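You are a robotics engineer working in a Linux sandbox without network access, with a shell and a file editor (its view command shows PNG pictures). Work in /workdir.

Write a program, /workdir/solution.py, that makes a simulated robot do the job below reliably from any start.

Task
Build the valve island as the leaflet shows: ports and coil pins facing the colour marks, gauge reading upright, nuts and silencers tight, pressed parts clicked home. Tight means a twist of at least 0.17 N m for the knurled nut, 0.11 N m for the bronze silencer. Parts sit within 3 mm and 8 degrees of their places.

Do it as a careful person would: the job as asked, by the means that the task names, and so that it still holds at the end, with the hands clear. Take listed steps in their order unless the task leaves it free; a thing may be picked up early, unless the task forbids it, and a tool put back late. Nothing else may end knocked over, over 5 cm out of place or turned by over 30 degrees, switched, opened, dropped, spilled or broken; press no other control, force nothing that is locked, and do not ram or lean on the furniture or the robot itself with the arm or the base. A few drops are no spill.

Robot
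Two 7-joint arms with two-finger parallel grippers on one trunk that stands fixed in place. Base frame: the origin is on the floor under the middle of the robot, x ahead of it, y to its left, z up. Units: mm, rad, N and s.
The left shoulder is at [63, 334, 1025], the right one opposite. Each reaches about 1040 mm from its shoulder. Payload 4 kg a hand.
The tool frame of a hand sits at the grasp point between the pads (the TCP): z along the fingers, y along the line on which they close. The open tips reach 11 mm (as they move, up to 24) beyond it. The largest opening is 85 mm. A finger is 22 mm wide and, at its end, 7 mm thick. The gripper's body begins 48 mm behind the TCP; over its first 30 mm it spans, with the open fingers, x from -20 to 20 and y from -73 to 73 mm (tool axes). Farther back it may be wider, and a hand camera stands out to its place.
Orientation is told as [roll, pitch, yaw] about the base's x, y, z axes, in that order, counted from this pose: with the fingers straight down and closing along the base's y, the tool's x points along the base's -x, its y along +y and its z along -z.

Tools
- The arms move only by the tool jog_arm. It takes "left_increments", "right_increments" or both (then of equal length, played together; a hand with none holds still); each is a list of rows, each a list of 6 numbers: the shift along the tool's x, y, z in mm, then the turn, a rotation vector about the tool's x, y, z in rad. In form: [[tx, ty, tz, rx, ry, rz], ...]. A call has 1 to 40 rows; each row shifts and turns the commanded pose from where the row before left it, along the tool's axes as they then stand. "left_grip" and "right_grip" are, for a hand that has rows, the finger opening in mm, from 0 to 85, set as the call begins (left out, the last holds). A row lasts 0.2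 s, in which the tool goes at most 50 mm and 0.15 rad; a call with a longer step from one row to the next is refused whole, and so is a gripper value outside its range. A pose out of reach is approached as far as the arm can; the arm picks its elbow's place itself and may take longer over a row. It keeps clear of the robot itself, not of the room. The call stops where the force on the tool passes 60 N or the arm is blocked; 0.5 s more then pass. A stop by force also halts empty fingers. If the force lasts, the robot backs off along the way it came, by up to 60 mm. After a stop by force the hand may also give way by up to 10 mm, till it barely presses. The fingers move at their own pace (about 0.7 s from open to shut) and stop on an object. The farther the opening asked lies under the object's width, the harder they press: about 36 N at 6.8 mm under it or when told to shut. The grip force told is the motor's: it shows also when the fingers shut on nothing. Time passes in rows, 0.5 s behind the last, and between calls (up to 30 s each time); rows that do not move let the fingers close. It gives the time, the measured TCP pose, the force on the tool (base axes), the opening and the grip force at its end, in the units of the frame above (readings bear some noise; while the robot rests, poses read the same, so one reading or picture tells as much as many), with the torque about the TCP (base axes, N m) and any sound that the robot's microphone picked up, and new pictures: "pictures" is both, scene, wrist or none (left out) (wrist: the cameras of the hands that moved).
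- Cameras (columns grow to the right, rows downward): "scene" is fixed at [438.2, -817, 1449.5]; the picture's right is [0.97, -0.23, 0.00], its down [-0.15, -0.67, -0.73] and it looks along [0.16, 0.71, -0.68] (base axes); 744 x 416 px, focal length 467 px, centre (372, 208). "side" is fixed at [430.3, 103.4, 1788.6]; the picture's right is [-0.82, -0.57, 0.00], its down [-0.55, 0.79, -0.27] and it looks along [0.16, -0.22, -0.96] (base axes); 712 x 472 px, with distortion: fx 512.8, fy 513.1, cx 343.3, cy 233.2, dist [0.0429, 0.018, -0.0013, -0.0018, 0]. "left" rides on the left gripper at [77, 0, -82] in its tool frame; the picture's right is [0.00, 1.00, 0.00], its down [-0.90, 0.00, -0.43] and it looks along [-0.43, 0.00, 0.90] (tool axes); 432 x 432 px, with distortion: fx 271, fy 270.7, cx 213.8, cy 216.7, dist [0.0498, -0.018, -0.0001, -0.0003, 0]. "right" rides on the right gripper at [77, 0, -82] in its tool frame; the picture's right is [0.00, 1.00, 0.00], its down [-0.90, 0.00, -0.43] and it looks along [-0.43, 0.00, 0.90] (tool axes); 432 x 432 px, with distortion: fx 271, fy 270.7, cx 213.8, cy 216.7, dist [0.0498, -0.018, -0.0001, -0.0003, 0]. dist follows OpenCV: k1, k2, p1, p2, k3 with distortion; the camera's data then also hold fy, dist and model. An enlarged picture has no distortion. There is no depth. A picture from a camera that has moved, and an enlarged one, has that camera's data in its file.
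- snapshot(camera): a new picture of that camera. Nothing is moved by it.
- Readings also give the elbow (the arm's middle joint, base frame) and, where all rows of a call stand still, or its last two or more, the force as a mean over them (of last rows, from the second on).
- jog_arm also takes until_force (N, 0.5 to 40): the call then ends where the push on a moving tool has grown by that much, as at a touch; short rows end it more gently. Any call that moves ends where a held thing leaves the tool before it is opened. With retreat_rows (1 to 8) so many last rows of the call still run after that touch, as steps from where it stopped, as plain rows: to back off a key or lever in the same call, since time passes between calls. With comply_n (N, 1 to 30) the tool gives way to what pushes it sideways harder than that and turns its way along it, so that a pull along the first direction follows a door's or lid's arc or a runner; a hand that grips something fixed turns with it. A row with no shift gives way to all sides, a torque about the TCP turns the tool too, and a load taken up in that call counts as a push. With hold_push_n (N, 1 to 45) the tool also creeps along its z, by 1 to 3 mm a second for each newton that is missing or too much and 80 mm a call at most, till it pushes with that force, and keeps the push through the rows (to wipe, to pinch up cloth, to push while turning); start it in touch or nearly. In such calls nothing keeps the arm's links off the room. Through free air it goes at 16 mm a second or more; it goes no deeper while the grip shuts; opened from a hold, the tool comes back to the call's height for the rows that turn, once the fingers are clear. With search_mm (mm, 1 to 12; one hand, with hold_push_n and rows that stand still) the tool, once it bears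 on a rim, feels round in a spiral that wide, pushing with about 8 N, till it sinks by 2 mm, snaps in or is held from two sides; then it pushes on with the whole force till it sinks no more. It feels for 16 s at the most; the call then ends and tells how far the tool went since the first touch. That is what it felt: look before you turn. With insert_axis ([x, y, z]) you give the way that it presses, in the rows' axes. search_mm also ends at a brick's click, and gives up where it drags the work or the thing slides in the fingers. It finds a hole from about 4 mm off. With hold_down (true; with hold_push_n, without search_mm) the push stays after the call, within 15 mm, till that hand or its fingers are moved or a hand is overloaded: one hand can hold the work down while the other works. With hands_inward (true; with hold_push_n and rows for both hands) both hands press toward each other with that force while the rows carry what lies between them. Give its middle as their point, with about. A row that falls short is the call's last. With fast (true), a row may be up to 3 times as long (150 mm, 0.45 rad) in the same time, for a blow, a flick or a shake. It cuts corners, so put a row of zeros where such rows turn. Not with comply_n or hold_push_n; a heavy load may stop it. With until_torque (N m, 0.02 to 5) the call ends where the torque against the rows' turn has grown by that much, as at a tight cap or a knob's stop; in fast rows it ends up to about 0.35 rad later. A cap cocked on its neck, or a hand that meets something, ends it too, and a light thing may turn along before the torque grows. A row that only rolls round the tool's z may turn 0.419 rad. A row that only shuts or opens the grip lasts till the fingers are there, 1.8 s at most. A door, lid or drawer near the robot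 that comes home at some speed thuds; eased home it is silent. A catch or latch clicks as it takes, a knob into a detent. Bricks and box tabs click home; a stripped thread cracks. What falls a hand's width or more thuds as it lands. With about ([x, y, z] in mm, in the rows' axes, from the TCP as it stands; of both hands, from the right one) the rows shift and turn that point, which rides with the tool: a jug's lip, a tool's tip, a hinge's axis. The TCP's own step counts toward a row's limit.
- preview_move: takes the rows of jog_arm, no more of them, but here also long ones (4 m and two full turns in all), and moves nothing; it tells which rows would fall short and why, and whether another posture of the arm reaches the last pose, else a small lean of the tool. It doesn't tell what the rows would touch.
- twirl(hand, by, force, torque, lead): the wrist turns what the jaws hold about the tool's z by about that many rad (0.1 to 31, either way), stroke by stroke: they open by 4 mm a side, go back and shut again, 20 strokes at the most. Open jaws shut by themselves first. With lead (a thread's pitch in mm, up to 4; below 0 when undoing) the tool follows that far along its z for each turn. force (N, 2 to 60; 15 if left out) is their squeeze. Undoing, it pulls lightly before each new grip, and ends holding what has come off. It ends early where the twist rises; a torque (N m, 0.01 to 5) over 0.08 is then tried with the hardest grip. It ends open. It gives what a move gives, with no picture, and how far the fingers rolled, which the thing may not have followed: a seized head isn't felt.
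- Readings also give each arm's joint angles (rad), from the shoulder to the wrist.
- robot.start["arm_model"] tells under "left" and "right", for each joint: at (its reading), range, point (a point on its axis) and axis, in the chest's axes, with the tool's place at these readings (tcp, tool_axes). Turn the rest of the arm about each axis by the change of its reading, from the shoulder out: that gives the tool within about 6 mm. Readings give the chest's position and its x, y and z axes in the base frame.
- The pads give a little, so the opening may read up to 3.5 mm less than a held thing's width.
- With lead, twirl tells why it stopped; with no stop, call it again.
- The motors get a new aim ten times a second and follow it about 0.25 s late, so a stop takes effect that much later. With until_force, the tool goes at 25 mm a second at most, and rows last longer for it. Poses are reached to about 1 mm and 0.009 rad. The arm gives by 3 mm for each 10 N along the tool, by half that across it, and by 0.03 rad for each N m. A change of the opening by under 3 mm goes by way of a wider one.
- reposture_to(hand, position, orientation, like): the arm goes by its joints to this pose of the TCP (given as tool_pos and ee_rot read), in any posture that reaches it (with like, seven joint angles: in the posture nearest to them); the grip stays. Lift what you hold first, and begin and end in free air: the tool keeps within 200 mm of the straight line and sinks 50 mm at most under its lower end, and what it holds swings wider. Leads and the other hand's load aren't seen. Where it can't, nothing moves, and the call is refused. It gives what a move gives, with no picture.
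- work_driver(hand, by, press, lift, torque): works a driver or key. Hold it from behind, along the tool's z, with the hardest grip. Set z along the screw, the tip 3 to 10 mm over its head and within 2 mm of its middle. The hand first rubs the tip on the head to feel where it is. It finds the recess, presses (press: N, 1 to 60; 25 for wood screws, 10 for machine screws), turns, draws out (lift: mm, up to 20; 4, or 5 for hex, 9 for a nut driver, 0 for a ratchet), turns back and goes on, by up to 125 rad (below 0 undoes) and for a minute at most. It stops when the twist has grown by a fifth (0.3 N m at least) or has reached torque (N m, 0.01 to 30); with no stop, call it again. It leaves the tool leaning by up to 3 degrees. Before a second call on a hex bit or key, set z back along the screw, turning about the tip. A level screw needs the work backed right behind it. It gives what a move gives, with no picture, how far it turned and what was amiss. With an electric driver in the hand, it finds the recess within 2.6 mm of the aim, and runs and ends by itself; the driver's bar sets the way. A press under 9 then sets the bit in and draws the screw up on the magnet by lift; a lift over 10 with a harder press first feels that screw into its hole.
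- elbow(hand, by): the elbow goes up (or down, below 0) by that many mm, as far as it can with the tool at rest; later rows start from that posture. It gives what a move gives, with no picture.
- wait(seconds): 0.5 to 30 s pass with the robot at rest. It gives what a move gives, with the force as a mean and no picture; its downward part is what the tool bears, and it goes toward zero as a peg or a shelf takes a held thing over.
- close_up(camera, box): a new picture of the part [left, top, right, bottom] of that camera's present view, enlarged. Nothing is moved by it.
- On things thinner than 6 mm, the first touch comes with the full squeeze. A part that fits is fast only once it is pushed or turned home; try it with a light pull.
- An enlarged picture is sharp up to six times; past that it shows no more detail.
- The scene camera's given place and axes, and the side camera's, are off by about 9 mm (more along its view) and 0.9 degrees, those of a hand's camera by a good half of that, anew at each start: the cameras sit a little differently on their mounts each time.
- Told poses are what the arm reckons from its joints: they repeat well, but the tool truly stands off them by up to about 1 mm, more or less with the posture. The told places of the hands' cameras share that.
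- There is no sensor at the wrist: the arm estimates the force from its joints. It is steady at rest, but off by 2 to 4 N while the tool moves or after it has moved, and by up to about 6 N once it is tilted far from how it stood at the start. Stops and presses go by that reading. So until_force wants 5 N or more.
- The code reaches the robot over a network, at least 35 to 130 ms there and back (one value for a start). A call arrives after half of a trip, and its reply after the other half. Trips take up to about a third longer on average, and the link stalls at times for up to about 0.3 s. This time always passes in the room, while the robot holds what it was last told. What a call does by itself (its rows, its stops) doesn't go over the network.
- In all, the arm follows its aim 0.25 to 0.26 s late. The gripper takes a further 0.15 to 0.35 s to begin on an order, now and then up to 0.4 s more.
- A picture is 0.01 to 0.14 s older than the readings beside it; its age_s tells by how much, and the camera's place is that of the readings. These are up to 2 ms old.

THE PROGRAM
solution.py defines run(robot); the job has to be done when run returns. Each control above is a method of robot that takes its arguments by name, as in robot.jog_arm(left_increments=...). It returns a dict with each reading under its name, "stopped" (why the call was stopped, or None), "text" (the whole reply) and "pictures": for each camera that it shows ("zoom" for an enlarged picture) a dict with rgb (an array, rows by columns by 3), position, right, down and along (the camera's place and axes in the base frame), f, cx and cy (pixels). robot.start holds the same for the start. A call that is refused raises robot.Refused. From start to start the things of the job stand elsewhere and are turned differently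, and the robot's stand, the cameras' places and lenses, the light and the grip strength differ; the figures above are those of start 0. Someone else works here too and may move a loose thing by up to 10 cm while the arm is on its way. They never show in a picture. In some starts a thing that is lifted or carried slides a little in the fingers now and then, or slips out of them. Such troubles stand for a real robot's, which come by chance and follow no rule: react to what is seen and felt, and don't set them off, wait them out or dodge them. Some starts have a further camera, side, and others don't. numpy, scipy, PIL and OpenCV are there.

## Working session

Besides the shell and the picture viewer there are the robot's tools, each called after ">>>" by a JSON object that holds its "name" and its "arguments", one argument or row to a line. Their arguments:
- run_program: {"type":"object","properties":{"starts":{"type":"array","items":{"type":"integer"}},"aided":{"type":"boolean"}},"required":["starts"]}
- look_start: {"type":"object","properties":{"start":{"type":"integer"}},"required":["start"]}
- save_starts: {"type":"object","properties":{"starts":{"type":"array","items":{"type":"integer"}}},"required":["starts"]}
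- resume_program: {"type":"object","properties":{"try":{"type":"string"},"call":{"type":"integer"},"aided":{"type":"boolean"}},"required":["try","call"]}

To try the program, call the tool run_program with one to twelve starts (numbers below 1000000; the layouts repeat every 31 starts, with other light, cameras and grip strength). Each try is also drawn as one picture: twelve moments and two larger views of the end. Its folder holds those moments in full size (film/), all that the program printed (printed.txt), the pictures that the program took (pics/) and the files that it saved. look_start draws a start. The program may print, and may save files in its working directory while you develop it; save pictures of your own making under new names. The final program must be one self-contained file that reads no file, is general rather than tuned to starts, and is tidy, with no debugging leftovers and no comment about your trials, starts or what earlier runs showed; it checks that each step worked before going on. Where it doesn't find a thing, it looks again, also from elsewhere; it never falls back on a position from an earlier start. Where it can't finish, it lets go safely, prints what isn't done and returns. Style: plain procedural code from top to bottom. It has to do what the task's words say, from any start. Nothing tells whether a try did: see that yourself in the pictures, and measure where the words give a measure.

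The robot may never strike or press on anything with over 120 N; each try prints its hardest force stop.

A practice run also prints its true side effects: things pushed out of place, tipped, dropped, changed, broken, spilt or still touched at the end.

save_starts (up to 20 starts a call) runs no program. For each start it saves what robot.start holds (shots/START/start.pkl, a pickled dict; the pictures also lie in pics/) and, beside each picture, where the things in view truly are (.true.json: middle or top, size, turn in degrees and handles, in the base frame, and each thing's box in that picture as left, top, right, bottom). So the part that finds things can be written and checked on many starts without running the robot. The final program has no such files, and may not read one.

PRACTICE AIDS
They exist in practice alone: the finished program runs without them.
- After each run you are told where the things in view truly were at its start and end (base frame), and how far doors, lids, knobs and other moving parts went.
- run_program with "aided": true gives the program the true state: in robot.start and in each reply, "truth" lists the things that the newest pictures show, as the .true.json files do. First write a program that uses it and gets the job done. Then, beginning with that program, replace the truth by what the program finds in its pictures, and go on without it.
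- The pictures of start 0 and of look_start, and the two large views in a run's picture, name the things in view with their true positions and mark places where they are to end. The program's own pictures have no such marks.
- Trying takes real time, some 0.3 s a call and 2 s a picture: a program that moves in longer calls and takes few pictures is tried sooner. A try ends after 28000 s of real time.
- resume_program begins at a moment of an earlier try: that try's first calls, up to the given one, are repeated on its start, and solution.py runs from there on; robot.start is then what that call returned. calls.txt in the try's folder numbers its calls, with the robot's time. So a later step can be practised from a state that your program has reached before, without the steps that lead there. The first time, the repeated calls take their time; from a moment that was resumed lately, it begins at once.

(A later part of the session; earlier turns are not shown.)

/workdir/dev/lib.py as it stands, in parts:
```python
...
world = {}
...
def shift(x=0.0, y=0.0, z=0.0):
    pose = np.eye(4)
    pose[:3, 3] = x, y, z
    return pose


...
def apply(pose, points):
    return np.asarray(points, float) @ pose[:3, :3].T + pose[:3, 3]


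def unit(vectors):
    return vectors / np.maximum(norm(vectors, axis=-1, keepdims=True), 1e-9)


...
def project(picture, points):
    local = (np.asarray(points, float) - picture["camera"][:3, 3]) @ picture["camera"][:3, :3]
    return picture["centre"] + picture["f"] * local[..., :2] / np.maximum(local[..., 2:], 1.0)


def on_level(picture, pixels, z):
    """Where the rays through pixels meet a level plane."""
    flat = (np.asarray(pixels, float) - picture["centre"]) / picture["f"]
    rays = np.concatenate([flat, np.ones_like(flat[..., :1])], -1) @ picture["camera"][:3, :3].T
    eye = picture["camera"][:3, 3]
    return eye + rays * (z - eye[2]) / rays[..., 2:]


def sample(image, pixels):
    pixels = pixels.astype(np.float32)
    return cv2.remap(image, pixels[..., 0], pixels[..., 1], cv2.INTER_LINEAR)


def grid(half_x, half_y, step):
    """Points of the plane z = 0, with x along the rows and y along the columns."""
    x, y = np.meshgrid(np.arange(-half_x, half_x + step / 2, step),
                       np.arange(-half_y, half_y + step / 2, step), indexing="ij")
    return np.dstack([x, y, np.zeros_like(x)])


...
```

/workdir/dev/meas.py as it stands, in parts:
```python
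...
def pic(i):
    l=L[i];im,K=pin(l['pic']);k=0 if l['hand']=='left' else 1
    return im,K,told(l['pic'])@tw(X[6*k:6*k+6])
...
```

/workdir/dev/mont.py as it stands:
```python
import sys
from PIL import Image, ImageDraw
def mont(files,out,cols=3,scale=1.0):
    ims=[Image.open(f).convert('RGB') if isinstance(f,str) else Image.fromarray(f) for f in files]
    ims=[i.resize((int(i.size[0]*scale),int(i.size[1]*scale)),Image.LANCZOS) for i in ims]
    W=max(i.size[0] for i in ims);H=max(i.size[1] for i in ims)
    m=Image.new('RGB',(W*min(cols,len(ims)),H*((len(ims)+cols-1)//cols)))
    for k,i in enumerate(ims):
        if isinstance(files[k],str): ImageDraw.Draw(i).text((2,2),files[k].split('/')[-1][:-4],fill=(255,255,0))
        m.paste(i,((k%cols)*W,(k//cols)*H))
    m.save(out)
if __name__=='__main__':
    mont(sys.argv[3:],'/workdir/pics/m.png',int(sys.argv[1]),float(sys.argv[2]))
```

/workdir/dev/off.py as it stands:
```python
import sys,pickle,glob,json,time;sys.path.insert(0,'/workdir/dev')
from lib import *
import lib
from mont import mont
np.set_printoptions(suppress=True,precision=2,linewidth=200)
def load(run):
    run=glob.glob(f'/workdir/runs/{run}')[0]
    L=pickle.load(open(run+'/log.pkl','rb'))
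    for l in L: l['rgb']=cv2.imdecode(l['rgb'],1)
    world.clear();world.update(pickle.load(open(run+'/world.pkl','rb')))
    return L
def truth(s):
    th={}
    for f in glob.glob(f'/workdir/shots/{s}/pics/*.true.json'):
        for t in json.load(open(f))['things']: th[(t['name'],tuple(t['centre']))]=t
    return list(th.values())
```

View /workdir/start0/pics/000_scene.png

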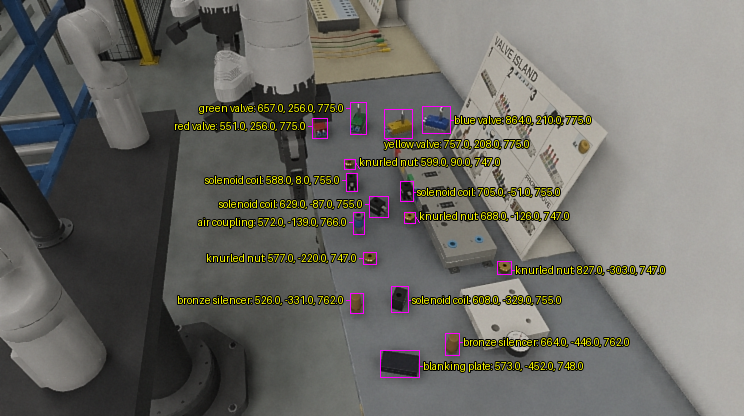

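```bash
cd /workdir && cat > t.py <<'E'
import sys;sys.path.insert(0,'dev')
from off import *
L=load('007_start4')
print([(i,l['tag'],l['hand'],l['rgb'].shape,round(l['f'])) for i,l in enumerate(L)])
mont([l['rgb'] for l in L if l['tag'] in('survey','leaf','run')],'pics/m.png',4,0.5)
for t in truth(4): print(t)
E
python3 t.py
```

```text
[(0, 'run', 'left', (432, 432, 3), 277), (1, 'cal', 'left', (432, 432, 3), 277), (2, 'cal', 'left', (432, 432, 3), 277), (3, 'cal', 'left', (432, 432, 3), 277), (4, 'cal', 'left', (432, 432, 3), 277), (5, 'cal', 'left', (432, 432, 3), 277), (6, 'survey', 'left', (432, 432, 3), 277), (7, 'survey', 'left', (432, 432, 3), 277), (8, 'survey', 'left', (432, 432, 3), 277), (9, 'survey', 'left', (432, 432, 3), 277), (10, 'leaf', 'left', (432, 432, 3), 277), (11, 'cal', 'right', (432, 432, 3), 277), (12, 'cal', 'right', (432, 432, 3), 277), (13, 'cal', 'right', (432, 432, 3), 277), (14, 'cal', 'right', (432, 432, 3), 277), (15, 'cal', 'right', (432, 432, 3), 277), (16, 'survey', 'right', (432, 432, 3), 277), (17, 'survey', 'right', (432, 432, 3), 277), (18, 'survey', 'right', (432, 432, 3), 277), (19, 'survey', 'right', (432, 432, 3), 277), (20, 'leaf', 'right', (432, 432, 3), 277)]
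{'name': 'solenoid coil', 'centre': [902.0, 262.0, 755.0], 'size': [22.0, 38.0, 30.0], 'yaw': 163.0, 'tilt': 0, 'foot_top_z': [740.0, 770.0], 'box': [281, 364, 305, 388]}
{'name': 'solenoid coil', 'centre': [507.0, 272.0, 755.0], 'size': [22.0, 38.0, 30.0], 'yaw': 100.0, 'tilt': 0, 'foot_top_z': [740.0, 770.0], 'box': [320, 175, 345, 209]}
{'name': 'solenoid coil', 'centre': [581.0, -261.0, 755.0], 'size': [22.0, 38.0, 30.0], 'yaw': -106.0, 'tilt': 0, 'foot_top_z': [740.0, 770.0]}
{'name': 'solenoid coil', 'centre': [721.0, 222.0, 755.0], 'size': [22.0, 38.0, 30.0], 'yaw': -140.0, 'tilt': 0, 'foot_top_z': [740.0, 770.0], 'box': [267, 296, 293, 324]}
{'name': 'red valve', 'centre': [555.0, 72.0, 775.0], 'size': [30.0, 68.0, 70.0], 'yaw': 48.0, 'tilt': 0, 'foot_top_z': [740.0, 810.0], 'box': [168, 199, 213, 247]}
{'name': 'knurled nut', 'centre': [596.0, -85.0, 747.0], 'size': [25.0, 25.0, 15.0], 'yaw': 9.0, 'tilt': 0, 'foot_top_z': [740.0, 755.0], 'box': [82, 239, 101, 255]}
{'name': 'yellow valve', 'centre': [566.0, 182.0, 775.0], 'size': [30.0, 68.0, 70.0], 'yaw': 59.0, 'tilt': 0, 'foot_top_z': [740.0, 810.0], 'box': [244, 205, 287, 254]}
{'name': 'knurled nut', 'centre': [493.0, -332.0, 747.0], 'size': [25.0, 25.0, 15.0], 'yaw': -75.0, 'tilt': 0, 'foot_top_z': [740.0, 755.0]}
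{'name': 'green valve', 'centre': [609.0, 361.0, 775.0], 'size': [30.0, 68.0, 70.0], 'yaw': 78.0, 'tilt': 0, 'foot_top_z': [740.0, 810.0], 'box': [358, 229, 408, 278]}
{'name': 'knurled nut', 'centre': [861.0, -426.0, 747.0], 'size': [25.0, 25.0, 15.0], 'yaw': -63.0, 'tilt': 0, 'foot_top_z': [740.0, 755.0]}
{'name': 'blue valve', 'centre': [649.0, 63.0, 775.0], 'size': [30.0, 68.0, 70.0], 'yaw': 3.0, 'tilt': 0, 'foot_top_z': [740.0, 810.0], 'box': [164, 262, 209, 301]}
{'name': 'knurled nut', 'centre': [737.0, -488.0, 747.0], 'size': [25.0, 25.0, 15.0], 'yaw': -98.0, 'tilt': 0, 'foot_top_z': [740.0, 755.0]}
{'name': 'blanking plate', 'centre': [651.0, -454.0, 748.0], 'size': [30.0, 60.0, 16.0], 'yaw': 172.0, 'tilt': 0, 'foot_top_z': [740.0, 756.0]}
{'name': 'bronze silencer', 'centre': [564.0, -394.0, 762.0], 'size': [20.0, 23.0, 44.0], 'yaw': -65.0, 'tilt': 0, 'foot_top_z': [740.0, 784.0]}
{'name': 'bronze silencer', 'centre': [710.0, -239.0, 762.0], 'size': [20.0, 23.0, 44.0], 'yaw': -110.0, 'tilt': 0, 'foot_top_z': [740.0, 784.0], 'box': [-4, 302, 13, 323]}
{'name': 'air coupling', 'centre': [530.0, -92.0, 766.0], 'size': [23.0, 23.0, 52.0], 'yaw': 17.0, 'tilt': 0, 'foot_top_z': [740.0, 792.0], 'box': [55, 203, 83, 227]}
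```

View /workdir/pics/m.png

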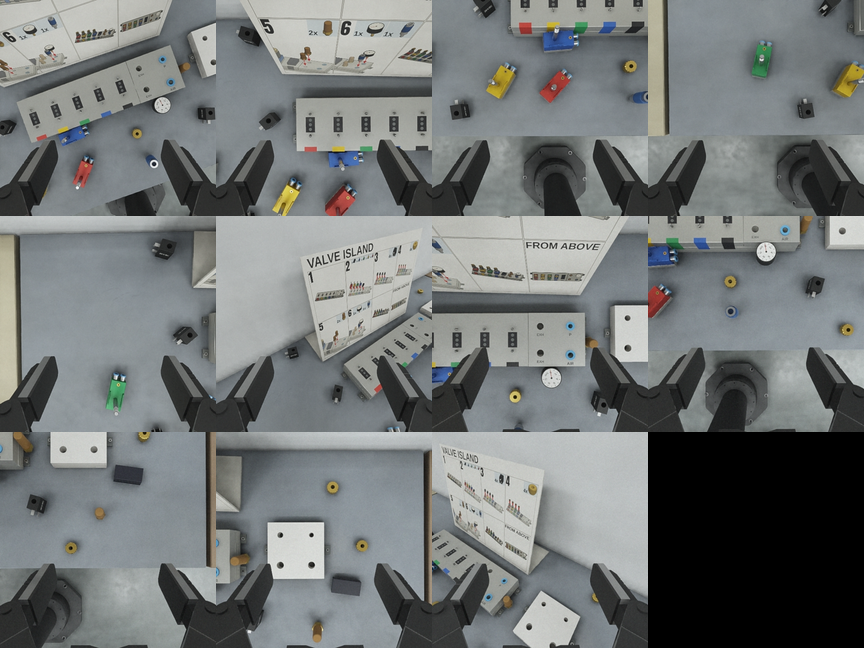

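```bash
cd /workdir && cat dev/meas.py && python3 - <<'E'
import pickle
s=pickle.load(open('shots/0/start.pkl','rb'))
print(s.keys());print(s['arm_model'])
E
```

```text
import sys;sys.path.insert(0,'dev')
from cal0 import *
from mont import mont
from numpy.linalg import norm,inv
from scipy.spatial.transform import Rotation
exec(open('src/10_geometry.py').read())
X=pickle.load(open('dev/cal0.pkl','rb'))
def pic(i):
    l=L[i];im,K=pin(l['pic']);k=0 if l['hand']=='left' else 1
    return im,K,told(l['pic'])@tw(X[6*k:6*k+6])
def vis(model,P,C):
    eye=apply(inv(P),C[:3,3]);E=np.vstack([s['edges'] for s in model])
    a=np.sum((eye-E[:,:3])*E[:,6:9],1)>0;b=np.sum((eye-E[:,:3])*E[:,9:12],1)>0
    E=E[(a!=b)|(a&b&(E[:,12]==0))];return E[~hidden(E[:,:3],eye,model)]
def draw(i,model,P):
    im,K,C=pic(i);im=im.copy()
    for u,v in proj(C,K,apply(P,vis(model,P,C)[:,:3])): cv2.circle(im,(int(round(u*8)),int(round(v*8))),6,(0,255,0),-1,cv2.LINE_AA,3)
    return im
def tri(*o):
    A=np.zeros((3,3));b=np.zeros(3)
    for i,u,v in o:
        im,K,C=pic(i);d=unit(C[:3,:3]@inv(K)@[u,v,1]);M=np.eye(3)-np.outer(d,d);A+=M;b+=M@C[:3,3]
    return np.round(np.linalg.solve(A,b),1)
def rect(i,origin,ex,ey,half,s=6,grid=5):
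    "resample picture on a plane, with a mm grid"
    im,K,C=pic(i);g=(np.arange(int(2*half*s))+.5)/s-half
    P=np.array(origin,float)+g[None,:,None]*np.array(ex,float)-g[:,None,None]*np.array(ey,float)
    uv=proj(C,K,P).astype(np.float32);o=cv2.remap(im,uv[...,0],uv[...,1],cv2.INTER_CUBIC)
    o=(255*(o/255.)**.7).astype(np.uint8);o2=o.copy()
    for t in range(-(half//grid)*grid,half,grid):
        c=int((t+half)*s);col=(255,255,0) if t%10==0 else (0,255,255)
        cv2.line(o2,(c,0),(c,len(o)),col);cv2.line(o2,(0,c),(len(o),c),col)
    o=cv2.addWeighted(o,.75,o2,.25,0)
    for t in range(-(half//10)*10,half,10):
        c=int((t+half)*s);cv2.putText(o,str(t),(c,10),0,.35,(255,0,0));cv2.putText(o,str(-t),(0,c),0,.35,(255,0,0))
    return o
def side(i,p,half,s):
    im,K,C=pic(i);d=np.array(p)-C[:3,3];e=unit(np.array([d[1],-d[0],0.]))
    return rect(i,p,e,[0,0,1],half,s)
if __name__=='__main__':
    mont([pic(i)[0] for i in (5,6,7,8,9,10,11,23)],'pics/m.png',4)
dict_keys(['stopped', 'text', 'clock', 'left_tool_pos', 'left_ee_rot', 'left_contact_force', 'left_moment', 'left_width', 'left_finger_force', 'left_joint angles', 'left_elbow', 'right_tool_pos', 'right_ee_rot', 'right_contact_force', 'right_moment', 'right_width', 'right_finger_force', 'right_joint angles', 'right_elbow', 'chest position', 'chest axes', 'pictures', 'arm_model'])
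{'left': {'at': [0.70895, 0.3365, -0.08378, 1.51041, 0.02775, 1.29503, 2.34537], 'range': [[-3.05433, 3.05433], [-2.19911, 2.19911], [-3.05433, 3.05433], [0.03491, 2.53073], [-3.05433, 3.05433], [-2.04204, 2.04204], [-3.05433, 3.05433]], 'point': [[60.0, 330.0, -128.4], [63.5, 334.1, 0.0], [120.4, 293.7, 198.6], [168.6, 244.0, 397.3], [304.4, 96.1, 340.9], [375.6, 23.2, 312.2], [375.4, 22.8, 144.7]], 'axis': [[0.0, 0.0, -1.0], [0.6511, 0.759, 0.0], [0.2506, -0.215, 0.9439], [0.7088, 0.7049, -0.0276], [0.6733, -0.6877, -0.2715], [0.7144, 0.6998, -0.001], [-0.0001, -0.0012, -1.0]], 'slides': [False, False, False, False, False, False, False], 'tcp': [375.4, 22.7, 2.7], 'tool_axes': [[-1.0, -0.0005, 0.0001], [-0.0005, 1.0, -0.0012], [-0.0001, -0.0012, -1.0]]}, 'right': {'at': [-0.82484, 0.63757, -1.53659, 1.58284, 0.63879, 1.53955, 2.41501], 'range': [[-3.05433, 3.05433], [-2.19911, 2.19911], [-3.05433, 3.05433], [0.03491, 2.53073], [-3.05433, 3.05433], [-2.04204, 2.04204], [-3.05433, 3.05433]], 'point': [[60.0, -330.0, -128.4], [56.1, -333.6, 0.0], [136.4, -430.0, 169.0], [218.0, -518.0, 341.9], [370.6, -375.8, 339.4], [449.7, -305.4, 336.2], [449.8, -305.3, 168.8]], 'axis': [[0.0, 0.0, 1.0], [0.7344, 0.6787, 0.0], [-0.404, 0.4372, -0.8035], [-0.52, 0.6129, 0.5949], [-0.7477, -0.6634, 0.03], [-0.6637, 0.748, -0.0012], [-0.0018, 0.0001, 1.0]], 'slides': [False, False, False, False, False, False, False], 'tcp': [450.1, -305.3, 26.7], 'tool_axes': [[-1.0, 0.0008, -0.0018], [0.0008, 1.0, -0.0001], [0.0018, -0.0001, -1.0]]}}
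```

```bash
cd /workdir && cat > t.py <<'E'
import sys;sys.path.insert(0,'dev')
from off import *
L=load('007_start4')
def g(im):
    im=cv2.resize(im,None,fx=1.5,fy=1.5,interpolation=cv2.INTER_CUBIC);o=im.copy()
    for t in range(0,432,50):
        c=int(t*1.5);cv2.line(o,(c,0),(c,648),(255,255,0));cv2.line(o,(0,c),(648,c),(255,255,0))
    im=cv2.addWeighted(im,.8,o,.2,0)
    for t in range(0,432,50):
        c=int(t*1.5);cv2.putText(im,str(t),(c,10),0,.4,(255,0,0));cv2.putText(im,str(t),(0,c),0,.4,(255,0,0))
    return im
mont([g(L[i]['rgb']) for i in (10,20,9,19)],'pics/m.png',2)
print(world['manifold'])
E
python3 t.py
```

```text
{'left': array([[  1.  ,  -0.01,   0.  , 718.68],
       [  0.01,   1.  ,   0.  ,  24.04],
       [  0.  ,   0.  ,   1.  , 776.74],
       [  0.  ,   0.  ,   0.  ,   1.  ]]), 'right': array([[  1.  ,  -0.01,   0.  , 718.01],
       [  0.01,   1.  ,   0.  ,  24.02],
       [  0.  ,   0.  ,   1.  , 774.12],
       [  0.  ,   0.  ,   0.  ,   1.  ]])}
```

View /workdir/pics/m.png

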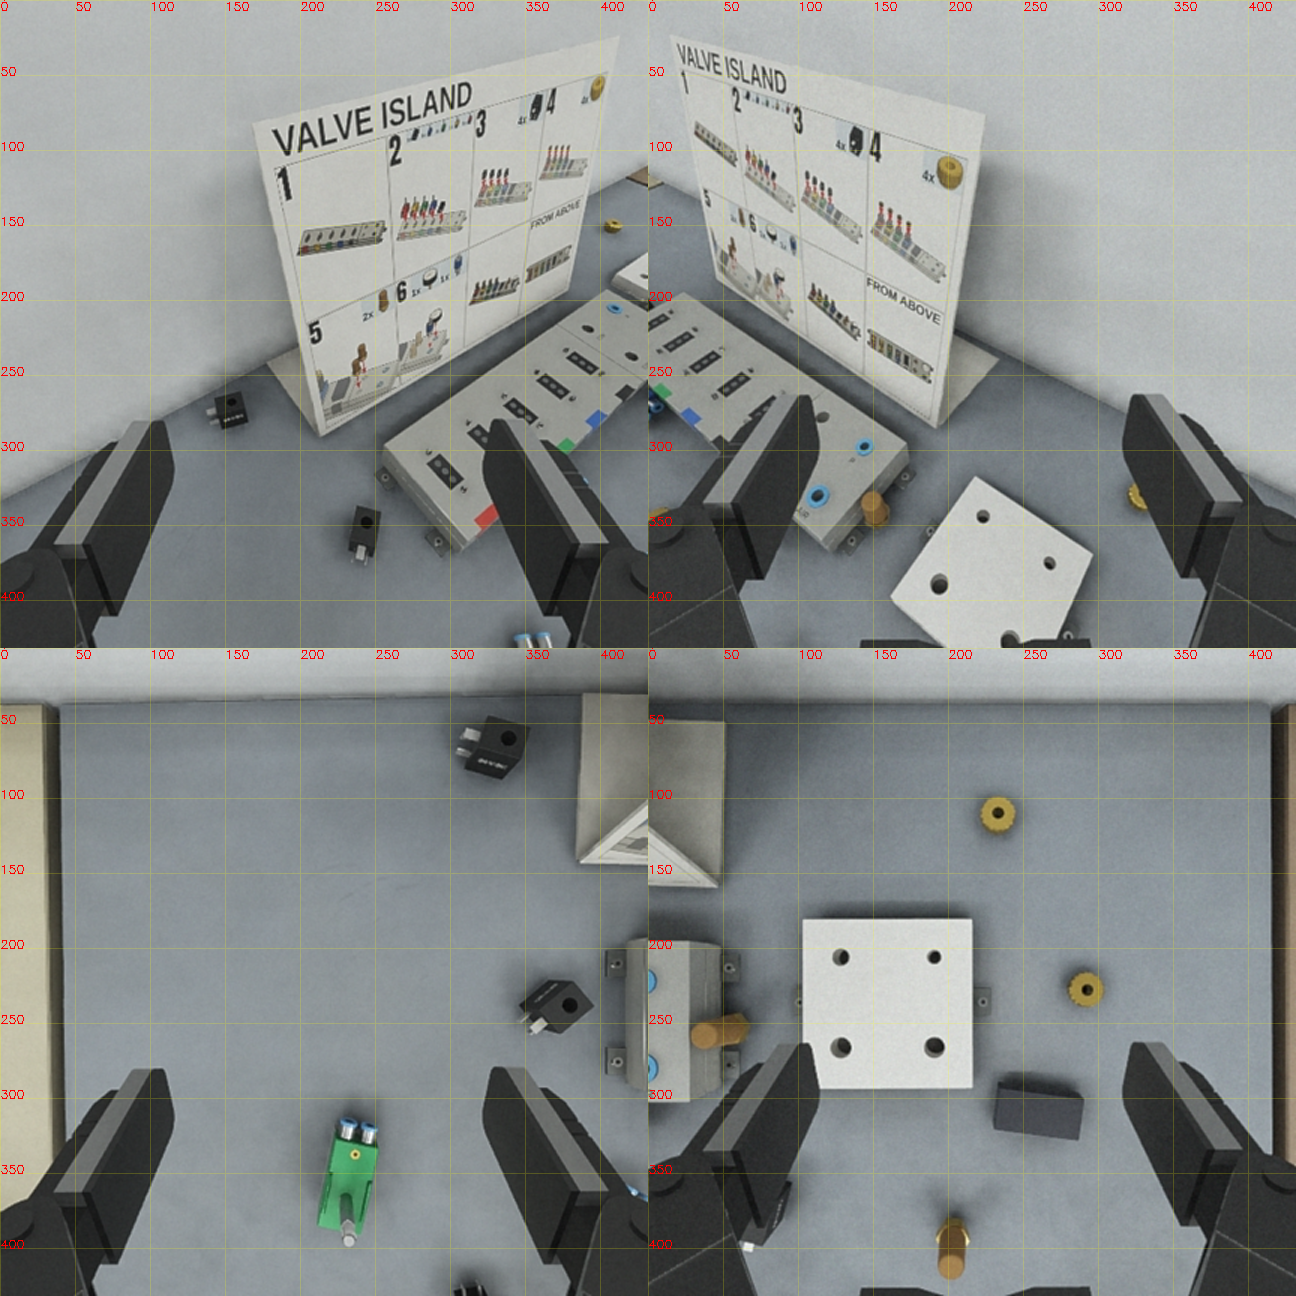

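```bash
cd /workdir && cat >> dev/off.py <<'E'
def tri(*o):
    A=np.zeros((3,3));b=np.zeros(3)
    for p,u,v in o:
        C=p['camera'];d=unit(C[:3,:3]@np.r_[(np.array([u,v])-p['centre'])/p['f'],1]);M=np.eye(3)-np.outer(d,d);A+=M;b+=M@C[:3,3]
    return np.linalg.solve(A,b)
E
cat > t.py <<'E'
import sys;sys.path.insert(0,'dev')
from off import *
L=load('007_start4');Mi=inv(shift(718,24,740))
def px(u,v): return ((u%648)+.5)/1.5-.5,((v%648)+.5)/1.5-.5
print('TL',apply(Mi,tri((L[10],*px(253,124)),(L[20],*px(671,36)))))
print('TR',apply(Mi,tri((L[10],*px(619,37)),(L[20],*px(985,115)))))
for n,i,u,v in [('BL',10,320,436),('BL',9,577,863),('BR',20,937,428),('BR',19,723,887),('FL',9,583,693),('FR',19,725,722),('wallL',9,60,705),('wallR',19,1270,703),('edgeL',9,66,1140),('edgeR',19,1272,1140)]: print(n,apply(Mi,on_level(L[i],px(u,v),740)))
for u,v in [(803,919),(971,919),(972,1088)]: print('block',apply(Mi,on_level(L[19],px(u,v),760)))
for u,v in [(740,952),(740,982),(740,1050),(740,1078),(990,988),(990,1016)]: print('tab',apply(Mi,on_level(L[19],px(u,v),742)))
for u,v in [(605,951),(605,978),(605,1048),(605,1076)]: print('tab',apply(Mi,on_level(L[9],px(u,v),742)))
ims=[]
for s in (0,4,5,14,15):
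    L=load(f'007_start{s}');M=world['manifold']['left'];print(s,M[:3,3],world['manifold']['right'][:3,3])
    for i in (6,9,16,19):
        p=L[i];c=[130,200 if i<10 else -300]
        o=sample(p['rgb'],project(p,grid(130,150,1)[::-1,::-1]+[M[0,3]+c[0],M[1,3]+c[1]+(-70 if i<10 else 70),740]));ims.append(o)
mont(ims,'pics/m.png',4)
E
python3 t.py
```

```text
TL [183.78 168.44 292.18]
TR [ 171.82 -249.81  293.24]
BL [110.12 168.72   0.  ]
BL [109.54 169.53   0.  ]
BR [  96.12 -249.21    0.  ]
BR [  92.02 -250.9     0.  ]
FL [231.68 165.5    0.  ]
FR [ 212.11 -251.81    0.  ]
wallL [228.23 546.14   0.  ]
wallR [ 228.62 -649.34    0.  ]
edgeL [-92.7  544.45   0.  ]
edgeR [ -90.81 -652.33    0.  ]
block [  66.5  -317.03   20.  ]
block [  67.08 -431.32   20.  ]
block [ -48.04 -432.53   20.  ]
tab [  44.67 -264.55    2.  ]
tab [  22.98 -264.65    2.  ]
tab [ -26.2  -264.87    2.  ]
tab [ -46.45 -264.97    2.  ]
tab [  19.46 -445.5     2.  ]
tab [  -0.83 -445.59    2.  ]
tab [ 45.79 150.67   2.  ]
tab [ 26.38 150.62   2.  ]
tab [-24.04 150.49   2.  ]
tab [-44.24 150.44   2.  ]
0 [768.27 -26.64 776.39] [767.98 -26.6  776.12]
4 [718.68  24.04 776.74] [718.01  24.02 774.12]
5 [717.51  23.79 776.46] [717.83  23.46 776.06]
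14 [718.63 -74.05 774.12] [717.26 -75.88 776.58]
15 [619.01  74.04 776.42] [618.85  73.85 775.42]
```

View /workdir/pics/m.png

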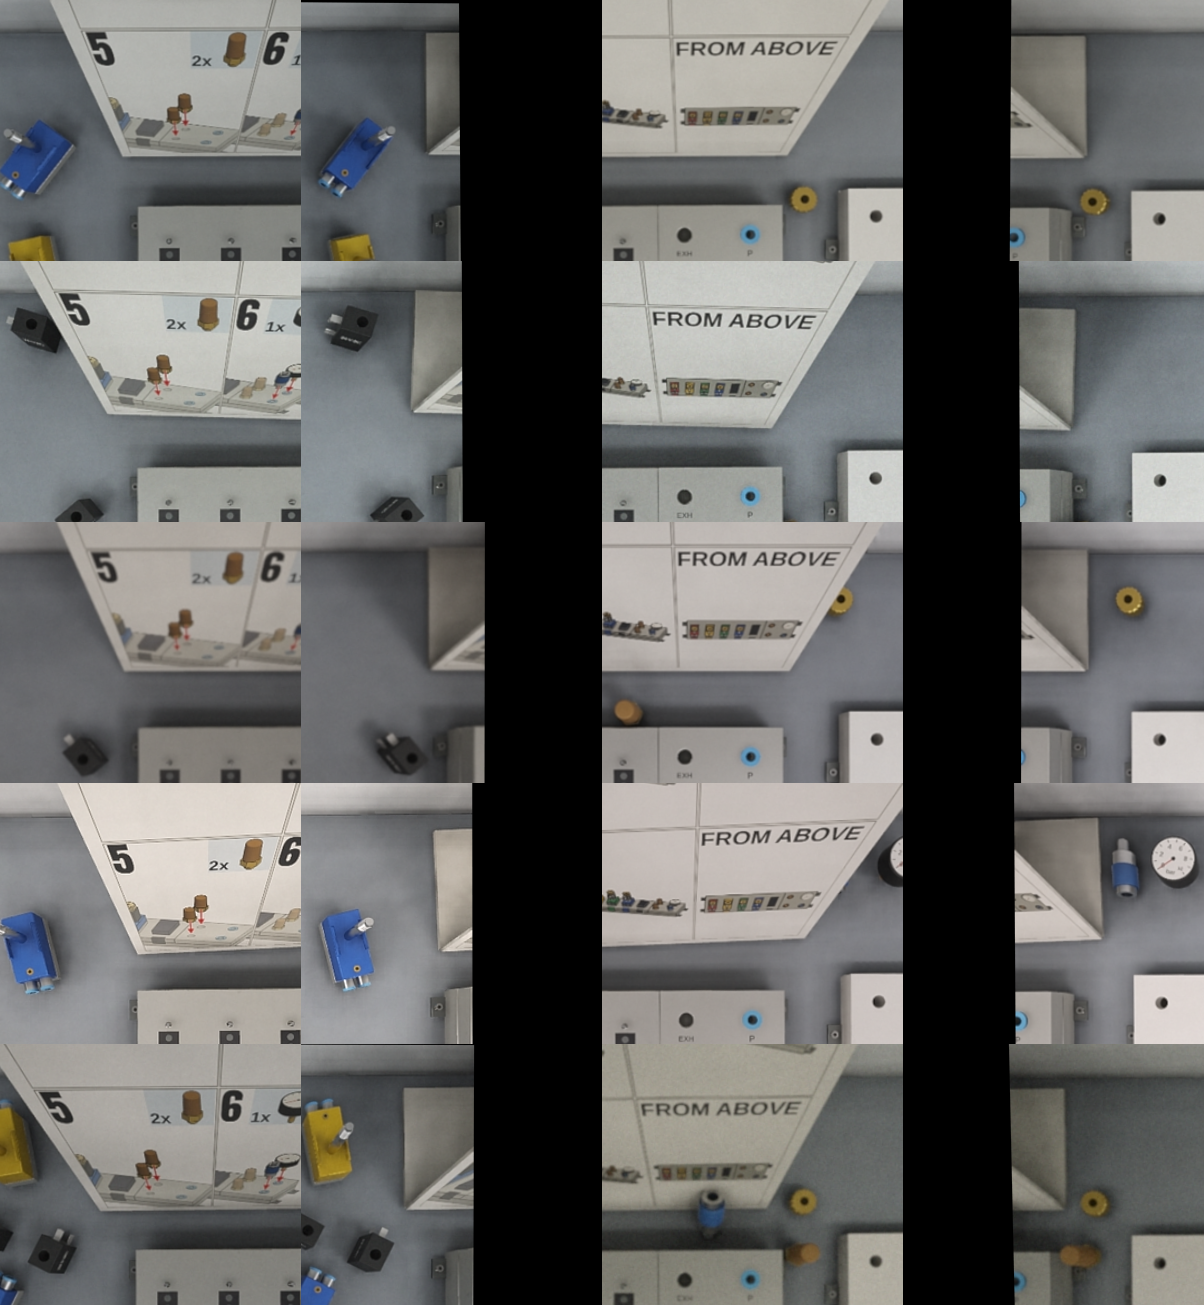

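```bash
cd /workdir
cat > t.py <<'E'
import sys;sys.path.insert(0,'dev')
from meas import *
mont([pic(i)[0] for i in (26,27,8,9,10,11)],'pics/m.png',3)
E
python3 t.py
```

```text
(no output)
```

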